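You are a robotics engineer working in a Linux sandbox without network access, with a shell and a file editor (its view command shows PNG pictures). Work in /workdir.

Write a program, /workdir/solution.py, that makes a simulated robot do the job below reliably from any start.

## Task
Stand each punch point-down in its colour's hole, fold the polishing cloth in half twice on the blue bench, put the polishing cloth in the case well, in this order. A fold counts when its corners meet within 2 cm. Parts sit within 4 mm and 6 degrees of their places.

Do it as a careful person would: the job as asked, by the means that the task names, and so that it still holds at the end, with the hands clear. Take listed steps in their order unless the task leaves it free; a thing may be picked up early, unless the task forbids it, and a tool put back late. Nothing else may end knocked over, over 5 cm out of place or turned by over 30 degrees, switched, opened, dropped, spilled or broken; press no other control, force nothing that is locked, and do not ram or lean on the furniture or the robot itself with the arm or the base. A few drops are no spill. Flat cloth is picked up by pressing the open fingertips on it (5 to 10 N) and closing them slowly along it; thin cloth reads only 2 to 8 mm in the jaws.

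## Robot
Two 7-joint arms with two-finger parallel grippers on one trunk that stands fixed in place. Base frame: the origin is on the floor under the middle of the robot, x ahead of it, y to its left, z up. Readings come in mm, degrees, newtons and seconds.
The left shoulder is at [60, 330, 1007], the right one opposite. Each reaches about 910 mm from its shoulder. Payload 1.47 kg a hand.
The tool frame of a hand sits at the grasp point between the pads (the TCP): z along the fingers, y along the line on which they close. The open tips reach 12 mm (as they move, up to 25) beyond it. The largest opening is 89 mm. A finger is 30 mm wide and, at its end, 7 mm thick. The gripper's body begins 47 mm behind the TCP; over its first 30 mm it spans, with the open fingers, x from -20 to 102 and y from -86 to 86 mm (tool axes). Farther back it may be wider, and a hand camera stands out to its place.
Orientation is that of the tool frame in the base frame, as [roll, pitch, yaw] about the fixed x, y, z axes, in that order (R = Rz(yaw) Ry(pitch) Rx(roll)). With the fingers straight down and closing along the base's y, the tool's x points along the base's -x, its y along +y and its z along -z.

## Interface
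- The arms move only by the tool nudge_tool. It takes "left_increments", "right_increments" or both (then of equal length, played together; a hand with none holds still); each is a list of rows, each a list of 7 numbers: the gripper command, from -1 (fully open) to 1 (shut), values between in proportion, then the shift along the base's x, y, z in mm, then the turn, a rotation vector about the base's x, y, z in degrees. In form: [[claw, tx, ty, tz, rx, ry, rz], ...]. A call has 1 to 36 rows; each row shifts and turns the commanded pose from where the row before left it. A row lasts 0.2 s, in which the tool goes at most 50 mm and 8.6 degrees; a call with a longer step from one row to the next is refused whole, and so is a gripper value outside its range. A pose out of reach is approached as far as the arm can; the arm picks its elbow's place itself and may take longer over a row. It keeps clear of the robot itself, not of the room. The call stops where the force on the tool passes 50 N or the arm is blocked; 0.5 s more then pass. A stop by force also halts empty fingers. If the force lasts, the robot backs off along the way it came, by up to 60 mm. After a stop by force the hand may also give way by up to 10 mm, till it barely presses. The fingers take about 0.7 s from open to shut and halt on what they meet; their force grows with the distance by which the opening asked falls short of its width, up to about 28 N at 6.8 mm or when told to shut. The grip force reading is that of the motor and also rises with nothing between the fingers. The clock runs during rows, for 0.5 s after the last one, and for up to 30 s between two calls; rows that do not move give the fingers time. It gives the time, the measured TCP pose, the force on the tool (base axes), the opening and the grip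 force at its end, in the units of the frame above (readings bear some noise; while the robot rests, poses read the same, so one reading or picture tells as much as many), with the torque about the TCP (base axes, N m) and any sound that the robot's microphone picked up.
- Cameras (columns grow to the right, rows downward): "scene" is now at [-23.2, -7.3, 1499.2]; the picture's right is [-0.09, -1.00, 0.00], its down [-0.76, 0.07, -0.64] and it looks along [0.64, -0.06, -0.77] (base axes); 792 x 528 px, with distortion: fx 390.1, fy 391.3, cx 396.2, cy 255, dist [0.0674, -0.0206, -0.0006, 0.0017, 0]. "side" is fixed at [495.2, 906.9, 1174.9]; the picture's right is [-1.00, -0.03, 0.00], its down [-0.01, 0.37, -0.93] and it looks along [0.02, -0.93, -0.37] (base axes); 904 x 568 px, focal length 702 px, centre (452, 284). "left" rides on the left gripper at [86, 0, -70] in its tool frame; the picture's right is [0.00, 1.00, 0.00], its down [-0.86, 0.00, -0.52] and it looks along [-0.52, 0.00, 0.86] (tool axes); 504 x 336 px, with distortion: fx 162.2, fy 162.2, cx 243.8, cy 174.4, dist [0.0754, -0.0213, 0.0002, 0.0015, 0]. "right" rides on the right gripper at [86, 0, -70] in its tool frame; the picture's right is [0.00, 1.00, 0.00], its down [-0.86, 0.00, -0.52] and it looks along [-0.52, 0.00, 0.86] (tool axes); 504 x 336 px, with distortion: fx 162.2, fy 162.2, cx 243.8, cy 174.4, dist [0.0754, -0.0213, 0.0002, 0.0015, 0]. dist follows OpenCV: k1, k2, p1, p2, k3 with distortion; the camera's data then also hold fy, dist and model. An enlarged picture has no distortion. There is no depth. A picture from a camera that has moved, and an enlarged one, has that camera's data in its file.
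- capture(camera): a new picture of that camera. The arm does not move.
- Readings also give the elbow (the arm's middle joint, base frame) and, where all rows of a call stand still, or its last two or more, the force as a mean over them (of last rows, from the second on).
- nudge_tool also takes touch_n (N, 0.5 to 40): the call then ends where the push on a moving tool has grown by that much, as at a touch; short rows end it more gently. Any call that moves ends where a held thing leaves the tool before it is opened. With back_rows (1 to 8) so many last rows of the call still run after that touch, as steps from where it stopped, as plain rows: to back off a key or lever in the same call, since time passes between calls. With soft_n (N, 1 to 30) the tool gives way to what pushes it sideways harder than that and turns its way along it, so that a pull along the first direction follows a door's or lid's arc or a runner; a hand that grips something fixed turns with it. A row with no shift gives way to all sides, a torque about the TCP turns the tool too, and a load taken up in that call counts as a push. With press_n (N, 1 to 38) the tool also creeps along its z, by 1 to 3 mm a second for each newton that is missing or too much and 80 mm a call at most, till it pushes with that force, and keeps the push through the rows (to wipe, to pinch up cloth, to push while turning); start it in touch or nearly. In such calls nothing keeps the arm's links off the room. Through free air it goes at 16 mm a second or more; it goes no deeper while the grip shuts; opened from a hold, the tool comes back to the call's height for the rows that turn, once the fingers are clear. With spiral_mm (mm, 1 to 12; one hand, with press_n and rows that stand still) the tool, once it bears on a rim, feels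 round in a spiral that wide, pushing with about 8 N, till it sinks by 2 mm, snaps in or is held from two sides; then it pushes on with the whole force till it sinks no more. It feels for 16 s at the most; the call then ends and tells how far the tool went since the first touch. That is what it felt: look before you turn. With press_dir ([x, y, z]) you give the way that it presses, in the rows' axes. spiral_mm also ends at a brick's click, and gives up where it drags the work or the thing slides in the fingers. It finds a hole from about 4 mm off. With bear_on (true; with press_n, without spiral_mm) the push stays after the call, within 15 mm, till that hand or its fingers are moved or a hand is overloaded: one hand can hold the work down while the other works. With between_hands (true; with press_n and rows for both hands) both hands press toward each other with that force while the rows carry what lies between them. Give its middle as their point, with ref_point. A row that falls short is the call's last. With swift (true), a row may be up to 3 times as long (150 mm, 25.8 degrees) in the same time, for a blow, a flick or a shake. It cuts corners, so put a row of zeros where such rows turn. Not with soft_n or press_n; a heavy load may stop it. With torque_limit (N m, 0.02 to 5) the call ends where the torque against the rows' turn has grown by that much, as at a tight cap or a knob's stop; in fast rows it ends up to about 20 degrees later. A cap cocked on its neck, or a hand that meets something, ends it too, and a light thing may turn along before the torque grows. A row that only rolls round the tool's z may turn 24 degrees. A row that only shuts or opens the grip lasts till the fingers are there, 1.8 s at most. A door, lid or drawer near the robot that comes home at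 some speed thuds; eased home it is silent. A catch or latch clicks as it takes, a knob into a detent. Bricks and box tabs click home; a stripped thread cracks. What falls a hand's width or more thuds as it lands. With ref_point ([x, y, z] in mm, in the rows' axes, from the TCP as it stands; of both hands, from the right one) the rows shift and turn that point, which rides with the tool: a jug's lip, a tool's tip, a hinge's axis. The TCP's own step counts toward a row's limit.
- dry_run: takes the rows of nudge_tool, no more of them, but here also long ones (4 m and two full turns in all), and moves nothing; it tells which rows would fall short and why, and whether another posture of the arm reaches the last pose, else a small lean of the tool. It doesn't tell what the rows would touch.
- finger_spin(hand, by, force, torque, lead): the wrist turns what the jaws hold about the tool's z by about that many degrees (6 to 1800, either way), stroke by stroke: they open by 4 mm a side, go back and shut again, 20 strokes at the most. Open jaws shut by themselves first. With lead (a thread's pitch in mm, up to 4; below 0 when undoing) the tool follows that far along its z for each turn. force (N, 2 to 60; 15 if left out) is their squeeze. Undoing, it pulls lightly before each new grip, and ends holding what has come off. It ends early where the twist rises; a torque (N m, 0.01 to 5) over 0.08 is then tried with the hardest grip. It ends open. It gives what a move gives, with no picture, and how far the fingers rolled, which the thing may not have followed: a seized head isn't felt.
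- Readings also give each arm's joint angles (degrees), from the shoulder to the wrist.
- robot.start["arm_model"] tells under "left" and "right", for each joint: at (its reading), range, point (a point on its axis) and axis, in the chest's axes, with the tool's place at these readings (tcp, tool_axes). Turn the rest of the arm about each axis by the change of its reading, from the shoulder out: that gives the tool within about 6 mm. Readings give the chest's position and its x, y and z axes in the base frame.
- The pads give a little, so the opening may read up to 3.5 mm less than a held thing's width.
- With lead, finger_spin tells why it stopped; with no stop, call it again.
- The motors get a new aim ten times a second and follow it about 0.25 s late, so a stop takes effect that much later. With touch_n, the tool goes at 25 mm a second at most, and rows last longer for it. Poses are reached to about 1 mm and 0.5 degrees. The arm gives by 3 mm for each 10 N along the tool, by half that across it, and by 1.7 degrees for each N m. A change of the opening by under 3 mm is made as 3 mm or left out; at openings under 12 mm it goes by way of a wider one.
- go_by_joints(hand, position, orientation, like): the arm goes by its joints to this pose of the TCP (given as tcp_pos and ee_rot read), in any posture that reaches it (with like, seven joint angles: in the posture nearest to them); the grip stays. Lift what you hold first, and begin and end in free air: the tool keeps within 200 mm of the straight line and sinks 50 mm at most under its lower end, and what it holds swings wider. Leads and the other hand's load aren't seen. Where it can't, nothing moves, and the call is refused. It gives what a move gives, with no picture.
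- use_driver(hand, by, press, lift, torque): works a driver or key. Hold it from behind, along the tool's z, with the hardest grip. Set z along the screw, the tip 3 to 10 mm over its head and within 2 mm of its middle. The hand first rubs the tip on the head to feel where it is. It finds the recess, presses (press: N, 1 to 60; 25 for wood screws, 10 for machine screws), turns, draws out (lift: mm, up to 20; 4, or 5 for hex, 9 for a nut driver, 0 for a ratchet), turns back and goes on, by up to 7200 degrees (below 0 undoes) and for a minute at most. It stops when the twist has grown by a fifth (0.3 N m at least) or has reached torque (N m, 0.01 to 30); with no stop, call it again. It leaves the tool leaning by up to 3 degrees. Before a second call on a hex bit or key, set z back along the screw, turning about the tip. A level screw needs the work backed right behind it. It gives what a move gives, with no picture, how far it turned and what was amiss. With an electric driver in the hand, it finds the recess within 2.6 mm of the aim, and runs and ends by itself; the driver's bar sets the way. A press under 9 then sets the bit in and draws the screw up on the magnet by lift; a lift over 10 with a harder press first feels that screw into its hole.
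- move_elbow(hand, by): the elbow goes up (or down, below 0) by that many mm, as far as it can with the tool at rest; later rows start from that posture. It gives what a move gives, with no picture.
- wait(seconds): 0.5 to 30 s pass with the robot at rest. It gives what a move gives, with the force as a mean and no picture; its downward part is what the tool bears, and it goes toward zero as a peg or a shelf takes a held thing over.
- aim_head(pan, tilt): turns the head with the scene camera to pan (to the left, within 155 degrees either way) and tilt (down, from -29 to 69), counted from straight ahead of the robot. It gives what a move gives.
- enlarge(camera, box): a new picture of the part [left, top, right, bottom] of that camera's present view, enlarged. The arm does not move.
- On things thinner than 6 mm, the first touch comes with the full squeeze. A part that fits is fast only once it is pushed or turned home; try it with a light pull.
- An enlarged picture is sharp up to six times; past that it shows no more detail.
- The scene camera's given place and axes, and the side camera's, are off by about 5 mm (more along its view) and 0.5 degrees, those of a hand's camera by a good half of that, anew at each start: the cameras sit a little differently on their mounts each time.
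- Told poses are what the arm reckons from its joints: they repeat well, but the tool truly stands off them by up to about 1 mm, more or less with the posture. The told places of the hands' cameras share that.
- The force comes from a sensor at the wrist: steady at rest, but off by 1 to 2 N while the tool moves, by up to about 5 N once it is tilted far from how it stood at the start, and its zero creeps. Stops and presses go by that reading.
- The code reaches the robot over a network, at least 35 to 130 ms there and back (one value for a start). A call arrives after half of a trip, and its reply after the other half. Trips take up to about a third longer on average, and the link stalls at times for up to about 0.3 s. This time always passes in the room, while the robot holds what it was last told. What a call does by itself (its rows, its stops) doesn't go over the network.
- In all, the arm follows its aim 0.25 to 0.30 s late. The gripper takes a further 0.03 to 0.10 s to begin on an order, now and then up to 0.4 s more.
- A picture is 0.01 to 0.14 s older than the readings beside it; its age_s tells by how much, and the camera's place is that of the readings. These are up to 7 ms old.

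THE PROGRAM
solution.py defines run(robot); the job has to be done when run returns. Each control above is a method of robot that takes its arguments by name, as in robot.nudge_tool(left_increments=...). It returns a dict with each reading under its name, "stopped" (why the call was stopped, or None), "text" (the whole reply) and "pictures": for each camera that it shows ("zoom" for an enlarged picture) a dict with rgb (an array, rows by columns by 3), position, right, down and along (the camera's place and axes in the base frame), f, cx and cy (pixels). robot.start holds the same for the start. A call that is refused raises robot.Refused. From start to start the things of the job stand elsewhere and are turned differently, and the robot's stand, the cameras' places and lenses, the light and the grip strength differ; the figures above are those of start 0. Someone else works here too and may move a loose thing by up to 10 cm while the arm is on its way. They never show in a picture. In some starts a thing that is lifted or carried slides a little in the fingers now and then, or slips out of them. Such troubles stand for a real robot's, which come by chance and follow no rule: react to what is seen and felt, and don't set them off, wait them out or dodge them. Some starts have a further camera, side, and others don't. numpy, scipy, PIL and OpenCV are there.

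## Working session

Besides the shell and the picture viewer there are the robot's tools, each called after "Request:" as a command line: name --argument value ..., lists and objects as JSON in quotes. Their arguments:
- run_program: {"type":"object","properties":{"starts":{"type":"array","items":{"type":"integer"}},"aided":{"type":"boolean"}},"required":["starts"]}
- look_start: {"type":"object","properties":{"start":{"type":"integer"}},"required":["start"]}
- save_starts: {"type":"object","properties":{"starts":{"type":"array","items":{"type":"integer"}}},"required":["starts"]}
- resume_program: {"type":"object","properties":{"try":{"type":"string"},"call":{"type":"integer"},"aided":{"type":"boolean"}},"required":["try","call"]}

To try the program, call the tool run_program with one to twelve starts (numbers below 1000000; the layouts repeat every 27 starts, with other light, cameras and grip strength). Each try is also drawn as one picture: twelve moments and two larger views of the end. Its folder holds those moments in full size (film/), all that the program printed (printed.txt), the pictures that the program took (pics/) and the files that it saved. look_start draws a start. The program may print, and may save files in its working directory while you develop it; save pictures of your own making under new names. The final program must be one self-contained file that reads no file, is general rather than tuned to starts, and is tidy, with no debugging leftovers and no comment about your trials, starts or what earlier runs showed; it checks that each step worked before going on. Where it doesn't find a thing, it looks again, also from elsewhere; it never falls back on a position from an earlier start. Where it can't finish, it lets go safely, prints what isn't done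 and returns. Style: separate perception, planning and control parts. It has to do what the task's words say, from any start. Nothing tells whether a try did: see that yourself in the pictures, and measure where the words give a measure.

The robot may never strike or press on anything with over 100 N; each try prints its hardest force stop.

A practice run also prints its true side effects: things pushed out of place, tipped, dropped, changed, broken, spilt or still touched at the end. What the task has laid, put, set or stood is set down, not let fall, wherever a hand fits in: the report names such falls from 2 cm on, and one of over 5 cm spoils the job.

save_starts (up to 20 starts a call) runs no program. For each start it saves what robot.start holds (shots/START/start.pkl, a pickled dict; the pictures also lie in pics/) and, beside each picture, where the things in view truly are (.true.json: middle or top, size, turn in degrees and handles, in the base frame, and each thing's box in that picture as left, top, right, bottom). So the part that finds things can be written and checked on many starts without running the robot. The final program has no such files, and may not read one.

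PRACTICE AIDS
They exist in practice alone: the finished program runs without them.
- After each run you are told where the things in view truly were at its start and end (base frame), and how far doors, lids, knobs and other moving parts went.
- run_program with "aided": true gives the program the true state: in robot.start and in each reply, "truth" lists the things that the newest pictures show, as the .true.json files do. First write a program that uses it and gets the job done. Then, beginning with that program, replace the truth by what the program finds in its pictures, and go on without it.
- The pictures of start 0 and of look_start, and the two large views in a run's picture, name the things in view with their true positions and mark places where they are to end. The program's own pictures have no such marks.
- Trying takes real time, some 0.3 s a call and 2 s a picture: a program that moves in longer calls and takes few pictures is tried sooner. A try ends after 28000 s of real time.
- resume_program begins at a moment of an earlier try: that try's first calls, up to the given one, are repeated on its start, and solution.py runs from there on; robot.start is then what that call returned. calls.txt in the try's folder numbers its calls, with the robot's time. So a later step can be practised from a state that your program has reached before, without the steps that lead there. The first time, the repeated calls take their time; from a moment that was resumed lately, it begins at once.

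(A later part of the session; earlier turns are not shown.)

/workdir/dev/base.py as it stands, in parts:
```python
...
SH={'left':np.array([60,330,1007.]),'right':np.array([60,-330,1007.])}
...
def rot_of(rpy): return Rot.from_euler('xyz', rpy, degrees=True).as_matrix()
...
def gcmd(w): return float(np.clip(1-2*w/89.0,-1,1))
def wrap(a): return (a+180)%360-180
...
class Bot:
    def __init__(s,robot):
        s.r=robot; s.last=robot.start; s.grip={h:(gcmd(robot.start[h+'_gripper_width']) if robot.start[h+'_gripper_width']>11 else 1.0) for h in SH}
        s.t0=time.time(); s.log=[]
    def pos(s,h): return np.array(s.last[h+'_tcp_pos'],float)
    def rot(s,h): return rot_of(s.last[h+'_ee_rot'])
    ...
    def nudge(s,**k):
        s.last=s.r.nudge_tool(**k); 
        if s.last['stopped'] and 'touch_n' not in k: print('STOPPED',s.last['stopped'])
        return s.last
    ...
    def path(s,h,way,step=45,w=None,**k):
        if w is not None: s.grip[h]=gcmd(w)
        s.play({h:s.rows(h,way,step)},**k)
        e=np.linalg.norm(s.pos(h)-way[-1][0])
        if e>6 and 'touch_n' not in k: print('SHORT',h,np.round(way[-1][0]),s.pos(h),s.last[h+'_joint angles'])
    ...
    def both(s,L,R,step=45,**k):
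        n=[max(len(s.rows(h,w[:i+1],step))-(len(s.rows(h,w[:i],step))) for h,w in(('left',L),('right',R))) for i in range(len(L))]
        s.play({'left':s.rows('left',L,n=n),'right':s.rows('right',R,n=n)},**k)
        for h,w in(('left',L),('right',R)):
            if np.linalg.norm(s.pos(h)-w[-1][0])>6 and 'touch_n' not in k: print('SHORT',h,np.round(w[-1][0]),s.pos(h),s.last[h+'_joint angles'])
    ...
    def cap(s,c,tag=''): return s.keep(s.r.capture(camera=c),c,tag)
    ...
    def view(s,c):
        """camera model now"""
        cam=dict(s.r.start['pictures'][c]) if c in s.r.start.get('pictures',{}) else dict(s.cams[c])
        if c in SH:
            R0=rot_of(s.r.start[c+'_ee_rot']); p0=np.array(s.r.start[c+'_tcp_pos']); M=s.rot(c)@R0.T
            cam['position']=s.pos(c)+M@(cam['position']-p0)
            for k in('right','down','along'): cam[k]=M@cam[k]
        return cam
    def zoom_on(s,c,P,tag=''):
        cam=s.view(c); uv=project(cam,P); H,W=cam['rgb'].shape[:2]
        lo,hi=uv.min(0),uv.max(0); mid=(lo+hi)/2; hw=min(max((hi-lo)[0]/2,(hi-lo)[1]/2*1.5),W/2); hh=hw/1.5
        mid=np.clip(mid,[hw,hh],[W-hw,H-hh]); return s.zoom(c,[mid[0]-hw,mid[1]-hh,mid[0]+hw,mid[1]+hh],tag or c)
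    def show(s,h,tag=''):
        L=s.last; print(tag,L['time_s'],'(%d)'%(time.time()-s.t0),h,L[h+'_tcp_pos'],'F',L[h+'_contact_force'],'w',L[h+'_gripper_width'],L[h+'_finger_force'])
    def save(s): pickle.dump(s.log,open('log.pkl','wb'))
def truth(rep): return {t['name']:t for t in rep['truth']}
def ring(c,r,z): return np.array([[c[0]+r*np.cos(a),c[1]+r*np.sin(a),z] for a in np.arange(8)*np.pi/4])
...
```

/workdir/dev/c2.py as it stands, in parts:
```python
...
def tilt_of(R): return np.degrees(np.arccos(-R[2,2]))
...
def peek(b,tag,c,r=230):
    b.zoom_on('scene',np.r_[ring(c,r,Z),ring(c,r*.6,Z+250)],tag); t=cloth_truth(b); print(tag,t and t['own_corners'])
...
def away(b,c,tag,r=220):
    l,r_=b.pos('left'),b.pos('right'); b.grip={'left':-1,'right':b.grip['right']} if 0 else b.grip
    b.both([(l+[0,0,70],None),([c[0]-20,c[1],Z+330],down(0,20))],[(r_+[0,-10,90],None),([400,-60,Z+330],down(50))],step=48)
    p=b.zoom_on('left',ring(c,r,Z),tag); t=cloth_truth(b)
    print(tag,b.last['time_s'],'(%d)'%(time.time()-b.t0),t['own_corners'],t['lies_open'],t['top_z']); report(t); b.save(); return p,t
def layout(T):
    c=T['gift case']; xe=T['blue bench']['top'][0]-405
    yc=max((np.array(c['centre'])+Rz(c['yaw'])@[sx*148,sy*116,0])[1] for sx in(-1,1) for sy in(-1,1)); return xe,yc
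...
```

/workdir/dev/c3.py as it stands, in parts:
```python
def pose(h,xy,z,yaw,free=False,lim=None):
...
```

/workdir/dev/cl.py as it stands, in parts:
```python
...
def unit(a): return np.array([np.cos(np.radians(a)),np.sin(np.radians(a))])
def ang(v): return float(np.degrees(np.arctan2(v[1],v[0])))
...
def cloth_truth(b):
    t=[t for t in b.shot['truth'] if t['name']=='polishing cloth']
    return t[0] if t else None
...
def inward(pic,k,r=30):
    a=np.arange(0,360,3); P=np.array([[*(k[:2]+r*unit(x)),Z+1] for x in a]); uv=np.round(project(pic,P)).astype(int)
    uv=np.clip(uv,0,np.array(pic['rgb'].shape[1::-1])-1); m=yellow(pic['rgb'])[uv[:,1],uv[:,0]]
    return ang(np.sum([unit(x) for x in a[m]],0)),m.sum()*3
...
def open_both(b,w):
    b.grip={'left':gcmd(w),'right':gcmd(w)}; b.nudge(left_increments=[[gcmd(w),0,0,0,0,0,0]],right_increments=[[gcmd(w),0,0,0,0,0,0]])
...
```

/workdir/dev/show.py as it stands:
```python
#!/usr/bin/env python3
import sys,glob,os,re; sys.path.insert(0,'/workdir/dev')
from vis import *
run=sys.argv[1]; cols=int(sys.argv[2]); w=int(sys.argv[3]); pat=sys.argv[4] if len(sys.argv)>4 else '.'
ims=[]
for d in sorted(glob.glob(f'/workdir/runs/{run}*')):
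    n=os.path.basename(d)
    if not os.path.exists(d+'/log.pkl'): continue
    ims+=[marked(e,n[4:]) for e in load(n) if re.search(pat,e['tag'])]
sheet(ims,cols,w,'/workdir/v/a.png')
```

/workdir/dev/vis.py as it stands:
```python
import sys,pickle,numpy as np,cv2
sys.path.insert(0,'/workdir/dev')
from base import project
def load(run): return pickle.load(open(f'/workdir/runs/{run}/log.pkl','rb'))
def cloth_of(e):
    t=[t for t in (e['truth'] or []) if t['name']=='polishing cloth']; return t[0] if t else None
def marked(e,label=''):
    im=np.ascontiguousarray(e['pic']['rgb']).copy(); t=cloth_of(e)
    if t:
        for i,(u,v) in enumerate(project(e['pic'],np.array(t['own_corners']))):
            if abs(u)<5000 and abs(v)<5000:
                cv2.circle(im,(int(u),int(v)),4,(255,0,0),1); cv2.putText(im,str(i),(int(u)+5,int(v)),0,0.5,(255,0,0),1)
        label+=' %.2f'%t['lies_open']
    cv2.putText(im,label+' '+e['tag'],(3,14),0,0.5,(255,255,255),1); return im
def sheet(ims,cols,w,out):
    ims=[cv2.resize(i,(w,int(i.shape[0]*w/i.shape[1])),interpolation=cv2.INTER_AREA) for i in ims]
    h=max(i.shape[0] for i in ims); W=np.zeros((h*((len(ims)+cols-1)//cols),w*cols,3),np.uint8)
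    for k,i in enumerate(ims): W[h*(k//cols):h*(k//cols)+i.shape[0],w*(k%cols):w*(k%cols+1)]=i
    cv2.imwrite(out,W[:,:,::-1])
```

Request:
run_program --starts '[16,7,26]' --aided true

```text
start 16: the program ran to its end; ended at 144 s after 65 calls; force stops 0; side effects: none; picture: runs/012_start16/film.png
truly, at the start (base frame, mm): gift case middle [697.0, -49.0, 771.0], turned -169.0 degrees; white grip punch middle [671.0, -369.0, 802.0], turned -89.0 degrees; yellow grip punch middle [547.0, -372.0, 804.0], turned -89.0 degrees; orange grip punch middle [733.0, -367.0, 806.0], turned -89.0 degrees; red grip punch middle [609.0, -370.0, 808.0], turned -89.0 degrees; pink grip punch middle [764.0, -366.0, 810.0], turned -89.0 degrees; purple grip punch middle [517.0, -372.0, 812.0], turned -89.0 degrees; blue grip punch middle [641.0, -369.0, 814.0], turned -89.0 degrees; green grip punch middle [702.0, -368.0, 816.0], turned -89.0 degrees; black grip punch middle [579.0, -371.0, 818.0], turned -89.0 degrees; polishing cloth middle [531.0, 209.0, 756.0], its own corners [[541.0, 264.0, 741.0], [602.0, 203.0, 773.0], [623.0, 123.0, 741.0], [427.0, 215.0, 741.0]], 37% lying open; blue bench top [805.0, 50.0, 740.0], turned -90.0 degrees; case well top [693.0, -31.0, 746.0], turned -169.0 degrees
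truly, at the end (base frame, mm): gift case middle [697.0, -49.0, 771.0], turned -169.0 degrees; white grip punch middle [671.0, -369.0, 802.0], turned -89.0 degrees; yellow grip punch middle [547.0, -372.0, 804.0], turned -89.0 degrees; orange grip punch middle [733.0, -367.0, 806.0], turned -89.0 degrees; red grip punch middle [609.0, -370.0, 808.0], turned -89.0 degrees; pink grip punch middle [764.0, -366.0, 810.0], turned -89.0 degrees; purple grip punch middle [517.0, -372.0, 812.0], turned -89.0 degrees; blue grip punch middle [641.0, -369.0, 814.0], turned -89.0 degrees; green grip punch middle [702.0, -368.0, 816.0], turned -89.0 degrees; black grip punch middle [579.0, -371.0, 818.0], turned -89.0 degrees; polishing cloth middle [542.0, 373.0, 750.0], its own corners [[516.0, 433.0, 747.0], [561.0, 439.0, 741.0], [545.0, 211.0, 741.0], [491.0, 362.0, 771.0]], 36% lying open; blue bench top [805.0, 50.0, 740.0], turned -90.0 degrees; case well top [693.0, -31.0, 746.0], turned -169.0 degrees
 -60. 1070.] [ 410.7  -81.7 1063.8] [4.7, -9.5, 28.5, 109.6, 3.4, 80.4, -17.0]
flat 84.8 (195) [[494.0, 511.0, 741.0], [642.0, 403.0, 741.0], [676.0, 165.0, 741.0], [441.0, 226.0, 741.0]] 0.77 765.0
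  d01 183 d12 240 d23 243 d30 290 d02 391 d13 268
pressed 91.9 (205) left [567.6, 433.5, 765.8] F [0.1, -1.2, 5.7] w 43.7 0.1
pressed 91.9 (205) right [559.9, 212.0, 767.9] F [-0.8, -1.3, 5.2] w 44.5 0.4
gathered 96.0 (218) left [568.5, 433.7, 767.0] F [-0.8, -0.3, 7.8] w 11.7 1.4
gathered 96.0 (218) right [560.6, 213.7, 769.2] F [0.1, 0.2, 6.0] w 11.7 1.9
pinched tilt 0 101.6 (242) left [568.5, 433.0, 766.4] F [-0.4, -1.5, 6.2] w 2.3 3.3
pinched tilt 16 101.6 (242) right [559.8, 214.4, 768.6] F [0.0, 2.1, 5.4] w 2.7 4.2
regrip 103.2 (249) left [567.7, 433.4, 766.6] F [0.9, -1.0, 2.4] w 2.0 23.1
regrip 104.8 (257) right [559.4, 213.9, 768.4] F [-0.2, 1.2, 4.0] w 2.3 19.3
tpinch [[531.0, 513.0, 741.0], [636.0, 402.0, 741.0], [653.0, 163.0, 741.0], [454.0, 227.0, 741.0]]
 106.9 (265) left [595.9, 432.7, 918.6] F [0.1, -2.6, -0.4] w 2.0 22.4
 106.9 (265) right [581.2, 209.5, 914.7] F [-0.2, 2.6, 0.4] w 2.3 19.7
tent [[570.0, 505.0, 865.0], [634.0, 401.0, 742.0], [602.0, 156.0, 760.0], [561.0, 236.0, 796.0]]
 111.0 (282) left [598.7, 432.8, 775.0] F [-0.1, -2.5, 0.2] w 2.0 22.9
 111.0 (282) right [585.1, 211.2, 775.5] F [-0.5, 1.9, 2.1] w 2.3 19.0
tlaid [[562.0, 512.0, 752.0], [553.0, 427.0, 741.0], [481.0, 158.0, 741.0], [494.0, 235.0, 763.0]]
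fold1 116.4 (292) [[552.0, 510.0, 741.0], [552.0, 427.0, 741.0], [461.0, 163.0, 744.0], [478.0, 239.0, 760.0]] 0.48 766.0
  d01 83 d12 279 d23 80 d30 282 d02 359 d13 203
strip 532.3972778320312 333.8125 355.2081298828125 141.22535705566406 83.59564971923828
pressed 120.0 (299) left [533.1, 332.9, 765.5] F [-2.0, 0.2, 9.3] w 50.3 2.2
gathered 123.6 (308) left [534.3, 331.4, 767.9] F [0.6, -1.4, 7.6] w 12.1 2.2
pinched tilt 0 129.2 (320) left [534.0, 331.7, 767.5] F [0.6, -0.8, 7.1] w 3.5 7.4
regrip 135.4 (336) left [532.7, 332.5, 767.7] F [1.3, -0.2, 4.0] w 2.3 14.8
spinch [[527.0, 496.0, 741.0], [554.0, 427.0, 741.0], [458.0, 169.0, 743.0], [484.0, 249.0, 751.0]]
shang [[513.0, 427.0, 764.0], [549.0, 415.0, 754.0], [532.0, 179.0, 741.0], [483.0, 345.0, 822.0]]
slaid [[518.0, 434.0, 743.0], [561.0, 438.0, 741.0], [548.0, 216.0, 741.0], [496.0, 370.0, 778.0]]
fold2 144.2 (376) [[516.0, 433.0, 747.0], [561.0, 439.0, 741.0], [545.0, 211.0, 741.0], [491.0, 362.0, 771.0]] 0.36 775.0
  d01 46 d12 229 d23 163 d30 79 d02 224 d13 108

start 7: the program ran to its end; ended at 94 s after 44 calls; force stops 0; side effects: ps cloth is still touched; picture: runs/012_start7/film.png
truly, at the start (base frame, mm): gift case middle [696.0, 9.0, 771.0], turned 66.0 degrees; white grip punch middle [578.0, -247.0, 802.0], turned -80.0 degrees; yellow grip punch middle [456.0, -267.0, 804.0], turned -80.0 degrees; orange grip punch middle [639.0, -236.0, 806.0], turned -80.0 degrees; red grip punch middle [517.0, -257.0, 808.0], turned -80.0 degrees; pink grip punch middle [670.0, -231.0, 810.0], turned -80.0 degrees; purple grip punch middle [425.0, -273.0, 812.0], turned -80.0 degrees; blue grip punch middle [548.0, -252.0, 814.0], turned -80.0 degrees; green grip punch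 middle [609.0, -241.0, 816.0], turned -80.0 degrees; black grip punch middle [487.0, -262.0, 818.0], turned -80.0 degrees; polishing cloth middle [580.0, 359.0, 758.0], its own corners [[605.0, 430.0, 741.0], [689.0, 337.0, 754.0], [635.0, 257.0, 741.0], [503.0, 365.0, 743.0]], 37% lying open; blue bench top [755.0, 150.0, 740.0], turned -90.0 degrees; case well top [713.0, 1.0, 746.0], turned 66.0 degrees; tempering block middle [548.0, -252.0, 771.0], turned 10.0 degrees
truly, at the end (base frame, mm): gift case middle [696.0, 9.0, 771.0], turned 66.0 degrees; white grip punch middle [578.0, -247.0, 802.0], turned -80.0 degrees; yellow grip punch middle [456.0, -267.0, 804.0], turned -80.0 degrees; orange grip punch middle [639.0, -236.0, 806.0], turned -80.0 degrees; red grip punch middle [517.0, -257.0, 808.0], turned -80.0 degrees; pink grip punch middle [670.0, -231.0, 810.0], turned -80.0 degrees; purple grip punch middle [425.0, -273.0, 812.0], turned -80.0 degrees; blue grip punch middle [548.0, -252.0, 814.0], turned -80.0 degrees; green grip punch middle [609.0, -241.0, 816.0], turned -80.0 degrees; black grip punch middle [487.0, -262.0, 818.0], turned -80.0 degrees; polishing cloth middle [473.0, 399.0, 744.0], its own corners [[352.0, 541.0, 745.0], [538.0, 552.0, 741.0], [553.0, 257.0, 741.0], [366.0, 245.0, 741.0]], 75% lying open; blue bench top [755.0, 150.0, 740.0], turned -90.0 degrees; case well top [713.0, 1.0, 746.0], turned 66.0 degrees
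 w 0.0 23.3
drag2 35.7 (62) [[559.0, 533.0, 741.0], [662.0, 377.0, 741.0], [403.0, 258.0, 741.0], [395.0, 421.0, 743.0]] 0.58 775.0
hem 24.67686317033706 285.02982300103264 81.0 157.5
pressed 43.8 (71) left [626.6, 404.5, 764.5] F [-0.9, -0.5, 5.8] w 49.9 0.7
pressed 43.8 (71) right [394.8, 302.4, 765.3] F [-0.6, -1.4, 5.6] w 50.4 0.9
gathered 48.0 (81) left [627.2, 404.7, 766.6] F [0.2, 0.0, 6.5] w 10.4 1.1
gathered 48.0 (81) right [396.4, 302.7, 767.6] F [0.7, -0.8, 5.8] w 10.9 1.2
pinched tilt 0 53.6 (94) left [627.5, 404.3, 766.2] F [0.5, -0.2, 6.2] w 2.9 6.3
pinched tilt 8 53.6 (94) right [396.5, 302.9, 767.8] F [0.9, -0.5, 6.1] w 2.9 10.5
regrip 55.2 (99) left [626.7, 403.7, 766.4] F [0.7, -0.1, 3.4] w 2.9 20.0
regrip 56.8 (103) right [396.0, 302.4, 767.8] F [0.4, 0.0, 3.8] w 2.3 22.0
 61.6 (118) left [315.0, 503.6, 1034.1] F [0.7, -0.2, -0.2] w 2.9 19.6
 61.6 (118) right [312.7, 262.3, 1032.2] F [0.1, 0.3, -0.1] w 2.3 22.2
stretch 241 245.90978020404148 [-0.8  0.9 -0.3]
stretch 246 250.812061113496 [0.1 1.2 0.3]
stretch 251 255.5088452480657 [-0.3  2.4  0.4]
stretch 256 260.5030134182712 [0.  2.9 0.3]
hang1 [[315.0, 515.0, 769.0], [319.0, 544.0, 990.0], [299.0, 248.0, 1000.0], [308.0, 248.0, 825.0]]
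X 210
 68.5 (140) left [360.3, 519.8, 800.7] F [0.4, -0.4, 0.0] w 2.9 19.5
 68.5 (140) right [359.1, 266.7, 799.8] F [0.0, 0.7, -0.1] w 2.3 22.3
comb [[331.0, 522.0, 549.0], [366.0, 542.0, 757.0], [345.0, 248.0, 769.0], [336.0, 244.0, 592.0]]
 70.8 (149) left [560.3, 520.0, 780.8] F [0.5, -0.3, 0.9] w 2.9 20.1
 70.8 (149) right [555.4, 258.4, 779.6] F [-0.3, 0.5, 0.3] w 2.3 22.2
laid [[321.0, 536.0, 748.0], [557.0, 541.0, 741.0], [550.0, 248.0, 741.0], [351.0, 244.0, 741.0]]
flat 75.5 (157) [[321.0, 536.0, 748.0], [555.0, 542.0, 741.0], [547.0, 247.0, 741.0], [350.0, 244.0, 741.0]] 0.81 771.0
  d01 234 d12 295 d23 197 d30 294 d02 367 d13 362
pressed 82.6 (165) left [439.8, 515.7, 765.4] F [0.0, -1.1, 5.8] w 43.9 0.3
pressed 82.6 (165) right [448.4, 265.3, 766.1] F [0.4, -1.1, 6.2] w 44.5 0.9
gathered 85.2 (171) left [440.0, 516.0, 766.8] F [-0.3, -0.3, 6.2] w 10.4 1.4
gathered 85.2 (171) right [447.4, 266.4, 767.7] F [-1.0, 0.4, 6.0] w 10.9 1.8
pinched tilt 0 90.8 (183) left [440.5, 515.8, 766.5] F [0.8, -0.4, 5.1] w 3.1 6.0
pinched tilt 7 90.8 (183) right [448.5, 266.5, 767.2] F [0.2, 0.9, 5.6] w 0.5 2.1
regrip 92.4 (188) left [439.1, 515.6, 766.7] F [1.0, -0.8, 2.5] w 2.3 18.3
regrip 94.0 (192) right [447.6, 265.7, 767.1] F [-0.1, 1.0, 2.7] w 0.0 17.6

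start 26: the program ran to its end; ended at 78 s after 34 calls; force stops 0; side effects: none; picture: runs/012_start26/film.png
truly, at the start (base frame, mm): gift case middle [638.0, -37.0, 771.0], turned -125.0 degrees; white grip punch middle [604.0, -287.0, 802.0], turned -93.0 degrees; yellow grip punch middle [481.0, -281.0, 804.0], turned -93.0 degrees; orange grip punch middle [667.0, -290.0, 806.0], turned -93.0 degrees; red grip punch middle [543.0, -284.0, 808.0], turned -93.0 degrees; pink grip punch middle [697.0, -291.0, 810.0], turned -93.0 degrees; purple grip punch middle [450.0, -280.0, 812.0], turned -93.0 degrees; blue grip punch middle [574.0, -286.0, 814.0], turned -93.0 degrees; green grip punch middle [636.0, -288.0, 816.0], turned -93.0 degrees; black grip punch middle [512.0, -283.0, 818.0], turned -93.0 degrees; polishing cloth middle [548.0, 299.0, 759.0], its own corners [[544.0, 366.0, 741.0], [618.0, 337.0, 757.0], [624.0, 197.0, 741.0], [468.0, 305.0, 741.0]], 33% lying open; blue bench top [755.0, 100.0, 740.0], turned -90.0 degrees; case well top [622.0, -26.0, 746.0], turned -125.0 degrees
truly, at the end (base frame, mm): gift case middle [638.0, -37.0, 771.0], turned -125.0 degrees; white grip punch middle [604.0, -287.0, 802.0], turned -93.0 degrees; yellow grip punch middle [481.0, -281.0, 804.0], turned -93.0 degrees; orange grip punch middle [667.0, -290.0, 806.0], turned -93.0 degrees; red grip punch middle [543.0, -284.0, 808.0], turned -93.0 degrees; pink grip punch middle [697.0, -291.0, 810.0], turned -93.0 degrees; purple grip punch middle [450.0, -280.0, 812.0], turned -93.0 degrees; blue grip punch middle [574.0, -286.0, 814.0], turned -93.0 degrees; green grip punch middle [636.0, -288.0, 816.0], turned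 -93.0 degrees; black grip punch middle [512.0, -283.0, 818.0], turned -93.0 degrees; polishing cloth middle [588.0, 407.0, 750.0], its own corners [[587.0, 511.0, 741.0], [505.0, 459.0, 741.0], [634.0, 225.0, 741.0], [450.0, 383.0, 741.0]], 44% lying open; blue bench top [755.0, 100.0, 740.0], turned -90.0 degrees; case well top [622.0, -26.0, 746.0], turned -125.0 degrees; tempering block middle [574.0, -286.0, 771.0], turned -3.0 degrees
rag1 24.1 (46) [[641.0, 619.0, 741.0], [697.0, 597.0, 742.0], [696.0, 410.0, 741.0], [535.0, 501.0, 741.0]] 0.41 791.0
on 28.0 (51) left [674.0, 426.4, 766.3] F [-0.6, -0.1, 4.5] w 0.0 22.4
dragged 30.8 (58) left [411.8, 240.8, 766.2] F [1.7, 0.9, 6.6] w 0.0 23.0
drag2 34.5 (63) [[558.0, 459.0, 741.0], [579.0, 401.0, 785.0], [402.0, 219.0, 741.0], [427.0, 407.0, 742.0]] 0.5 785.0
hem 45.79793976669837 257.6606295109907 78.00000000000001 -171.0
pressed 41.9 (72) left [534.2, 404.8, 764.4] F [-1.7, -0.5, 6.1] w 50.0 1.1
pressed 41.9 (72) right [400.4, 264.9, 764.3] F [-0.3, -0.7, 6.4] w 50.4 0.7
gathered 50.8 (97) left [535.0, 405.3, 766.3] F [-1.5, -0.4, 8.0] w 10.1 1.2
gathered 50.8 (97) right [401.3, 265.1, 766.6] F [0.5, 0.1, 5.8] w 9.7 2.1
pinched tilt 0 56.4 (116) left [535.1, 405.4, 766.0] F [0.5, -0.3, 5.4] w 2.3 8.9
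pinched tilt 0 56.4 (116) right [401.2, 265.1, 766.3] F [0.5, 0.1, 5.0] w 3.1 11.3
regrip 58.1 (123) left [534.1, 405.5, 766.3] F [-0.2, -0.2, 2.8] w 2.3 22.6
regrip 59.7 (129) right [401.0, 264.4, 766.4] F [0.8, -0.2, 4.0] w 2.7 18.7
SHORT right [ 315.  225. 1035.] [ 310.9  231.  1035.7] [38.7, 31.0, 40.3, 71.1, -19.8, 81.6, -13.8]
 63.4 (145) left [314.9, 456.9, 1031.7] F [-0.6, -16.2, -0.8] w 2.3 23.0
 63.4 (145) right [310.9, 231.0, 1035.7] F [0.9, 16.6, 0.0] w 2.7 18.6
stretch 241 228.794624062717 [ 1.3 38.3  0.8]
hang1 [[309.0, 524.0, 953.0], [339.0, 438.0, 893.0], [310.0, 214.0, 993.0], [322.0, 391.0, 866.0]]
X 260
SHORT right [360. 226. 800.] [359.3 230.1 804.1] [37.2, 47.6, 34.1, 82.9, -29.2, 58.0, -12.2]
 66.5 (160) left [358.3, 463.1, 799.3] F [-0.1, -17.9, -0.4] w 2.3 22.1
 66.5 (160) right [359.3, 230.1, 804.1] F [0.3, 18.7, 1.2] w 2.3 17.7
comb [[332.0, 523.0, 741.0], [332.0, 453.0, 688.0], [374.0, 208.0, 772.0], [334.0, 392.0, 648.0]]
SHORT left [610. 464. 781.] [611.6 457.6 782.8] [-45.6, 38.7, 37.2, 103.9, -30.7, 47.6, 96.4]
 69.3 (172) left [611.6, 457.6, 782.8] F [-0.5, -15.3, -0.8] w 2.3 22.8
 69.3 (172) right [602.7, 220.2, 778.3] F [0.2, 15.1, 1.6] w 2.3 17.6
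laid [[575.0, 517.0, 741.0], [506.0, 458.0, 741.0], [626.0, 222.0, 751.0], [455.0, 382.0, 741.0]]
SHORT left [ 460.  346. 1070.] [ 460.5  366.7 1070.7] [-39.6, -36.0, 25.8, 135.4, 24.7, 58.3, -23.5]
SHORT right [ 400.  -60. 1070.] [ 409.   -76.7 1059.8] [5.6, -9.0, 28.4, 109.9, 3.3, 79.9, -16.9]
flat 77.4 (189) [[587.0, 511.0, 741.0], [505.0, 459.0, 741.0], [634.0, 225.0, 741.0], [450.0, 383.0, 741.0]] 0.44 792.0
  d01 97 d12 267 d23 243 d30 187 d02 290 d13 94
```

```bash
cd /workdir; python3 dev/show.py 012 7 285
```

```text
(no output)
```

View /workdir/v/a.png

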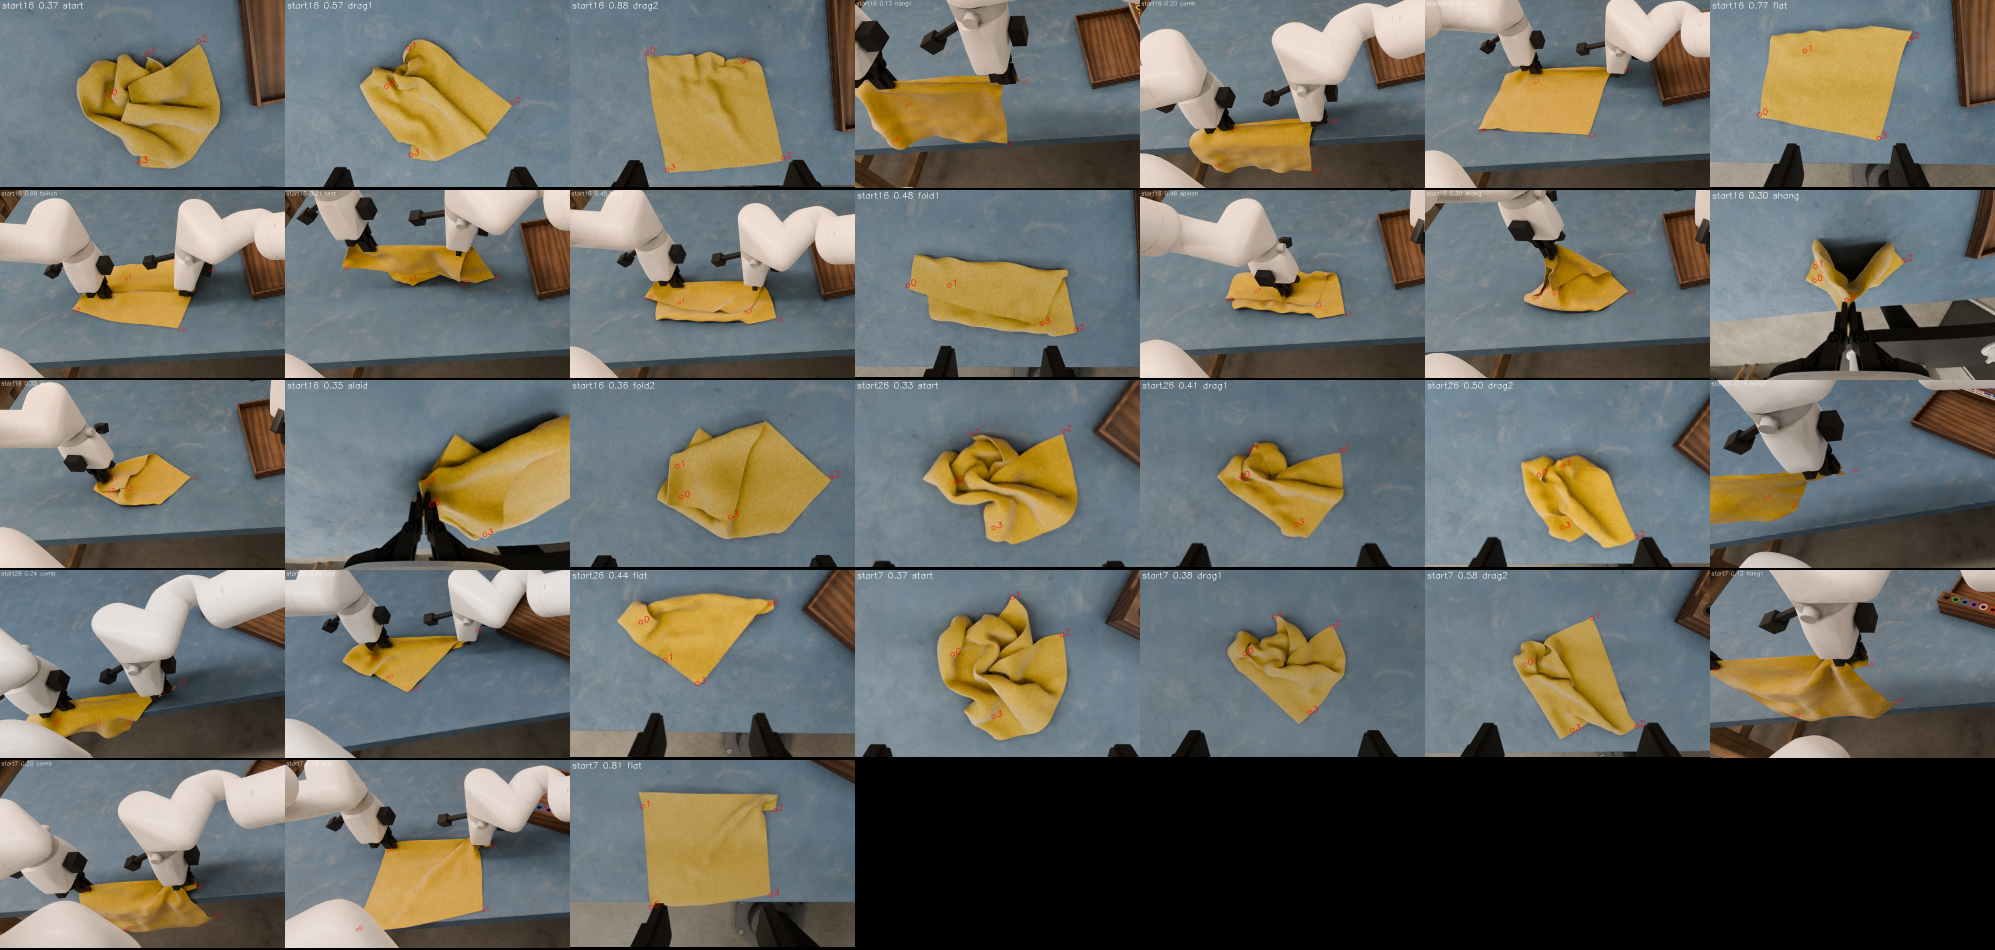

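```bash
cd /workdir; cut -c1-110 runs/012_start7/calls.txt | sed -n 12,40p; head -c 1500 runs/012_start16/printed.txt; python3 dev/show.py 012_start[17] 3 660 'flat|fold1|drag2|fold2'
```

```text
12 25.6 s enlarge
13 28.0 s nudge_tool
14 29.2 s nudge_tool
15 32.3 s nudge_tool
16 35.7 s nudge_tool
17 35.7 s enlarge
18 39.0 s nudge_tool
19 42.6 s nudge_tool
20 43.8 s nudge_tool
21 48.0 s nudge_tool
22 53.6 s nudge_tool
23 55.2 s nudge_tool
24 56.8 s nudge_tool
25 61.6 s nudge_tool
26 63.2 s nudge_tool
27 64.0 s nudge_tool
28 64.8 s nudge_tool
29 65.8 s nudge_tool
30 65.9 s enlarge
31 68.5 s nudge_tool
32 68.6 s enlarge
33 70.8 s nudge_tool
34 70.9 s enlarge
35 72.1 s nudge_tool
36 75.5 s nudge_tool
37 75.6 s enlarge
38 79.4 s nudge_tool
39 81.4 s nudge_tool
40 82.6 s nudge_tool
start 9.1 (9) [[541.0, 264.0, 741.0], [602.0, 203.0, 773.0], [623.0, 123.0, 741.0], [427.0, 215.0, 741.0]] 0.37 783.0
pressed 13.1 (15) left [575.3, 269.6, 765.2] F [-0.2, -0.4, 5.0] w 60.5 0.7
gathered 16.9 (26) left [576.3, 269.3, 770.2] F [0.8, -0.8, 6.1] w 12.9 6.7
pinched tilt 0 22.5 (43) left [576.6, 268.9, 771.0] F [0.0, -1.1, 7.8] w 7.0 10.9
regrip 24.1 (49) left [575.4, 269.2, 771.1] F [-0.1, -0.6, 5.4] w 3.9 27.9
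drag1 32.7 (71) [[702.0, 564.0, 741.0], [771.0, 511.0, 786.0], [668.0, 295.0, 741.0], [549.0, 515.0, 741.0]] 0.57 786.0
on 37.1 (76) left [660.4, 321.2, 766.6] F [-0.6, 0.4, 5.1] w 0.0 20.5
dragged 39.5 (82) left [461.4, 183.2, 766.4] F [1.6, 0.4, 4.8] w 0.0 20.6
drag2 43.3 (86) [[702.0, 482.0, 741.0], [678.0, 273.0, 784.0], [451.0, 158.0, 741.0], [419.0, 451.0, 741.0]] 0.88 784.0
hem 26.86713508892597 258.0755703277627 64.72715258864547 180.0
pressed 50.4 (96) left [634.4, 284.0, 764.9] F [-0.7, 0.0, 7.0] w 49.9 1.2
pressed 50.4 (96) right [460.2, 202.4, 764.8] F [-0.4, -1.4, 4.7] w 50.3 1.1
gathered 59.6 (120) left [634.2, 285.0, 767.0] F [-0.3, -0.2, 5.1] w 10.5 0.7
gathered 59.6 (120) right [460.9, 202.9, 766.7] F [0.4, -0.7, 5.5] w 10.9 0.8
pinched tilt 0 65.2 (138) left [634.0, 284.7, 766.6] F [-1.7, 0.1, 5.7] w 2.7 4.8
pinched tilt 0 65.2 (138) right [460.8, 202.7, 766.4] F [0.1, -0.6, 5.3] w 2.7 8.2
regrip 66.5 (143) left [633.8, 284.7, 766.8] F [0.0, -0.4, 2.3] w 2.3 28.2
regrip 68.1 (148) right [460.6, 202.5, 766.5] F [0.5, 0.1, 3.1] w 2.7 20.3
SH
```

View /workdir/v/a.png

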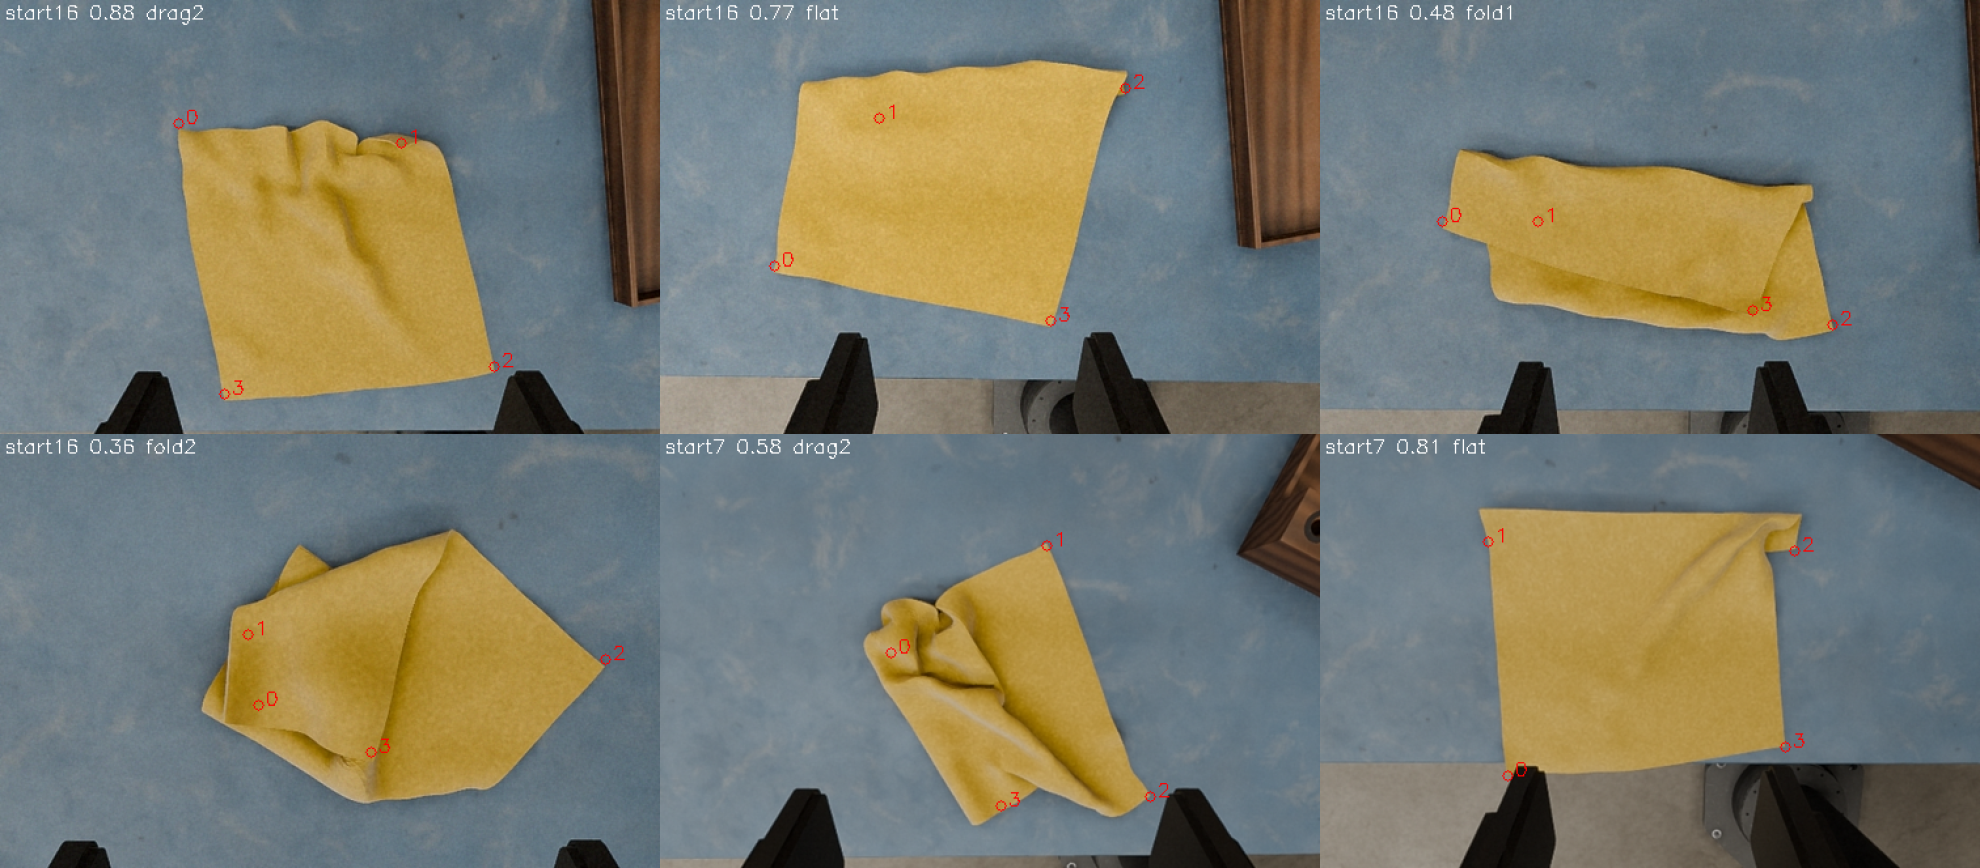

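```bash
cd /workdir; python3 - <<'E'
import re
s=open('dev/base.py').read()
s=s.replace("""        cam=dict(s.r.start['pictures'][c]) if c in s.r.start.get('pictures',{}) else dict(s.cams[c])
        if c in SH:
            R0=rot_of(s.r.start[c+'_ee_rot']); p0=np.array(s.r.start[c+'_tcp_pos']); M=s.rot(c)@R0.T
""","""        if c not in s.cams:
            if c in s.r.start.get('pictures',{}) and 'left_tcp_pos' in s.r.start: s.cams[c]=(s.r.start['pictures'][c],s.r.start)
            else: s.cams[c]=(s.r.capture(camera=c)['pictures'][c],s.last)
        cam,st=s.cams[c]; cam=dict(cam)
        if c in SH:
            R0=rot_of(st[c+'_ee_rot']); p0=np.array(st[c+'_tcp_pos']); M=s.rot(c)@R0.T
""")
s=s.replace("""        s.r=robot; s.last=robot.start; s.grip={h:(gcmd(robot.start[h+'_gripper_width']) if robot.start[h+'_gripper_width']>11 else 1.0) for h in SH}
""","""        s.r=robot; s.cams={}; s.last=robot.start if 'left_tcp_pos' in robot.start else robot.wait(seconds=0.5)
        s.grip={h:(gcmd(s.last[h+'_gripper_width']) if s.last[h+'_gripper_width']>11 else 1.0) for h in SH}
""")
s=s.replace("print(tag,L['time_s'],'(%d)'%(time.time()-s.t0),h,L[h+'_tcp_pos'],'F',L[h+'_contact_force'],'w',L[h+'_gripper_width'],L[h+'_finger_force'])","print(tag,L['time_s'],h[0],[round(x) for x in L[h+'_tcp_pos'][:2]],L[h+'_tcp_pos'][2],'F',L[h+'_contact_force'],'w',L[h+'_gripper_width'],L[h+'_finger_force'])")
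open('dev/base.py','w').write(s)
E
cat > dev/c4.py <<'E'
ext=lambda w: np.sqrt(55**2-(w/2-9)**2)
def pinch2(b,P,yaws,w=50,press=6,n=9):
    way={h:[] for h in P}
    for h in P:
        t=tilt_of(pose(h,P[h],0,yaws[h])[1]); z0=-1+10*np.sin(np.radians(t))
        way[h]=[pose(h,P[h],z,yaws[h]) for z in(60,z0+6,z0)]; b.grip[h]=gcmd(w)
    if len(P)==2: b.both(way['left'],way['right'],step=48)
    else: b.path(h,way[h],step=48)
    ws=np.linspace(w,9,n+1)
    def rows(h):
        u=unit(yaws[h])*.4
        return [[gcmd(w),0,0,0,0,0,0]]*3+[[gcmd(c),*(u*(-1)**i),max(ext(c)-ext(a),0),0,0,0] for i,(a,c) in enumerate(zip(ws,ws[1:]))]
    b.nudge(**{h+'_increments':rows(h) for h in P},press_n=press)
    for h in P: b.show(h,'gathered'); b.grip[h]=1
    b.nudge(**{h+'_increments':[[gcmd(9),0,0,2.5,0,0,0],[1,0,0,.5,0,0,0],[1,0,0,.5,0,0,0]] for h in P})
    for h in P: b.show(h,'pinched tilt %d'%tilt_of(b.rot(h)))
    for h in P:
        if b.last[h+'_finger_force']<15:
            b.nudge(**{h+'_increments':[[gcmd(b.last[h+'_gripper_width']+5),0,0,0,0,0,0],[1,0,0,0,0,0,0]]}); b.show(h,'regrip')
    return all(b.last[h+'_gripper_width']>1 for h in P)
def pair(b,pts,step=40,du=(0,0)):
    Ls=[pose('left',np.array(p)+unit(f)*s,z,f+du[0]) for p,f,s,z in pts]; Rs=[pose('right',p,z,f+du[1],free=pair.free or z>120) for p,f,s,z in pts]
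    b.both(Ls,Rs,step=step)
pair.free=False
def spread(b,T,pic,t,iR=2,iL=1,V=1):
    xe,yc=layout(T); K=np.array(t['own_corners']); A,B=K[iR],K[iL]
    aA,_=inward(pic,A); aB,_=inward(pic,B); phi0=ang((B-A)[:2]); print('hem',phi0,np.linalg.norm(B-A),aA,aB)
    if V==3: pr=A[:2]+unit(aA-45)*23+unit(aA+45)*39; yr=aA-45; pl=B[:2]+unit(aB+45)*23+unit(aB-45)*39; yl=wrap(aB+45-180); span=240; du=(0,0)
    else: pr=A[:2]+unit(aA)*40; yr=aA; pl=B[:2]+unit(aB)*40; yl=wrap(aB-180); span=205; du=(-35,25)
    b.both([pose('left',pl,150,yl)],[pose('right',[400,0],250,yr)],step=48)
    if not pinch2(b,{'left':pl,'right':pr},{'left':yl,'right':yr},50 if V==3 else 44): b.save(); return None
    s0=min(span,np.linalg.norm(pl-pr)); f0=ang(pl-pr); yR=yc+75; pair.free=False
    pair(b,[(pr,f0,s0,130),(pr,f0,span,275),([xe-35,yR],90,span,275)],du=du)
    for i in range(6):
        b.nudge(left_increments=[[1,0,6,0,0,0,0]]); F=np.array(b.last['right_contact_force'])-b.last['left_contact_force']; span+=6; print('stretch',span,F.round(1))
        if F[1]>2: break
    span-=4
    peek(b,'hang1',[xe+100,yR+120]); pair.free=V==1
    X=max(x for x in range(100,280,10) if tilt_of(pose('right',[xe+x,yR],20,90,V==1)[1])<=27); print('X',X)
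    pair(b,[([xe-35,yR],90,span,90),([xe+10,yR],90,span,40),([xe+X,yR],90,span,40)],40,du); peek(b,'laid',[xe+150,yR+120])
    pair(b,[([xe+X-12,yR],90,span,18),([xe+X-26,yR],90,span,6 if V==1 else 3)],12,du); peek(b,'back',[xe+150,yR+120]); pair.free=False
    if V==3:
        rows=[[1,0,0,0,0,0,0]]*4+[[gcmd(w),4,0,0,0,0,0] for w in np.linspace(10,54,6)]
        b.nudge(left_increments=rows,right_increments=rows,press_n=4); b.grip={h:gcmd(54) for h in SH}; b.show('left'); b.show('right')
    else: open_both(b,60)
    return away(b,[xe+X-130,yR+120],'flat')
E
cat > dev/e10.py <<'E'
def run(robot):
    V=3 if robot.start.get('pictures') else 1
    b=Bot(robot); b.cap('scene','all'); T=truth(b.shot); print('V',V)
    pic=b.zoom_on('left',ring(T['polishing cloth']['centre'],220,Z),'drag2'); t=cloth_truth(b)
    r=spread(b,T,pic,t,V=V)
E
cat dev/base.py dev/cl.py dev/c2.py dev/c3.py dev/c4.py dev/e10.py > solution.py; python3 -c "import ast;ast.parse(open('solution.py').read())"
```

```text
(no output)
```

Request:
resume_program --try "012_start7" --call 16 --aided true

```text
start 7: the program ran to its end; ended at 53 s after 8 calls; force stops 0; side effects: ps cloth is still touched; picture: runs/013_start7/film.png
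truly, at the start (base frame, mm): gift case middle [696.0, 9.0, 771.0], turned 66.0 degrees; white grip punch middle [578.0, -247.0, 802.0], turned -80.0 degrees; yellow grip punch middle [456.0, -267.0, 804.0], turned -80.0 degrees; orange grip punch middle [639.0, -236.0, 806.0], turned -80.0 degrees; red grip punch middle [517.0, -257.0, 808.0], turned -80.0 degrees; pink grip punch middle [670.0, -231.0, 810.0], turned -80.0 degrees; purple grip punch middle [425.0, -273.0, 812.0], turned -80.0 degrees; blue grip punch middle [548.0, -252.0, 814.0], turned -80.0 degrees; green grip punch middle [609.0, -241.0, 816.0], turned -80.0 degrees; black grip punch middle [487.0, -262.0, 818.0], turned -80.0 degrees; polishing cloth middle [580.0, 359.0, 758.0], its own corners [[605.0, 430.0, 741.0], [689.0, 337.0, 754.0], [635.0, 257.0, 741.0], [503.0, 365.0, 743.0]], 37% lying open; blue bench top [755.0, 150.0, 740.0], turned -90.0 degrees; case well top [713.0, 1.0, 746.0], turned 66.0 degrees; tempering block middle [548.0, -252.0, 771.0], turned 10.0 degrees
truly, at the end (base frame, mm): gift case middle [696.0, 9.0, 771.0], turned 66.0 degrees; white grip punch middle [578.0, -247.0, 802.0], turned -80.0 degrees; yellow grip punch middle [456.0, -267.0, 804.0], turned -80.0 degrees; orange grip punch middle [639.0, -236.0, 806.0], turned -80.0 degrees; red grip punch middle [517.0, -257.0, 808.0], turned -80.0 degrees; pink grip punch middle [670.0, -231.0, 810.0], turned -80.0 degrees; purple grip punch middle [425.0, -273.0, 812.0], turned -80.0 degrees; blue grip punch middle [548.0, -252.0, 814.0], turned -80.0 degrees; green grip punch middle [609.0, -241.0, 816.0], turned -80.0 degrees; black grip punch middle [487.0, -262.0, 818.0], turned -80.0 degrees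; polishing cloth middle [505.0, 425.0, 748.0], its own corners [[559.0, 532.0, 741.0], [657.0, 360.0, 741.0], [407.0, 263.0, 757.0], [394.0, 421.0, 743.0]], 56% lying open; blue bench top [755.0, 150.0, 740.0], turned -90.0 degrees; case well top [713.0, 1.0, 746.0], turned 66.0 degrees
V 1
hem 24.67686317033706 285.02982300103264 79.5 157.5
gathered 45.3 l [626, 392] 766.8 F [-0.2, -0.8, 5.6] w 8.8 1.4
gathered 45.3 r [414, 295] 767.8 F [2.6, 0.7, 5.1] w 7.5 2.1
pinched tilt 0 51.3 l [626, 392] 766.5 F [0.3, -0.2, 0.4] w 0.0 2.7
pinched tilt 7 51.3 r [411, 294] 767.7 F [0.9, 0.1, 2.8] w 2.9 21.1
regrip 52.8 l [626, 392] 766.8 F [0.3, -0.2, -0.1] w 0.0 22.8
```

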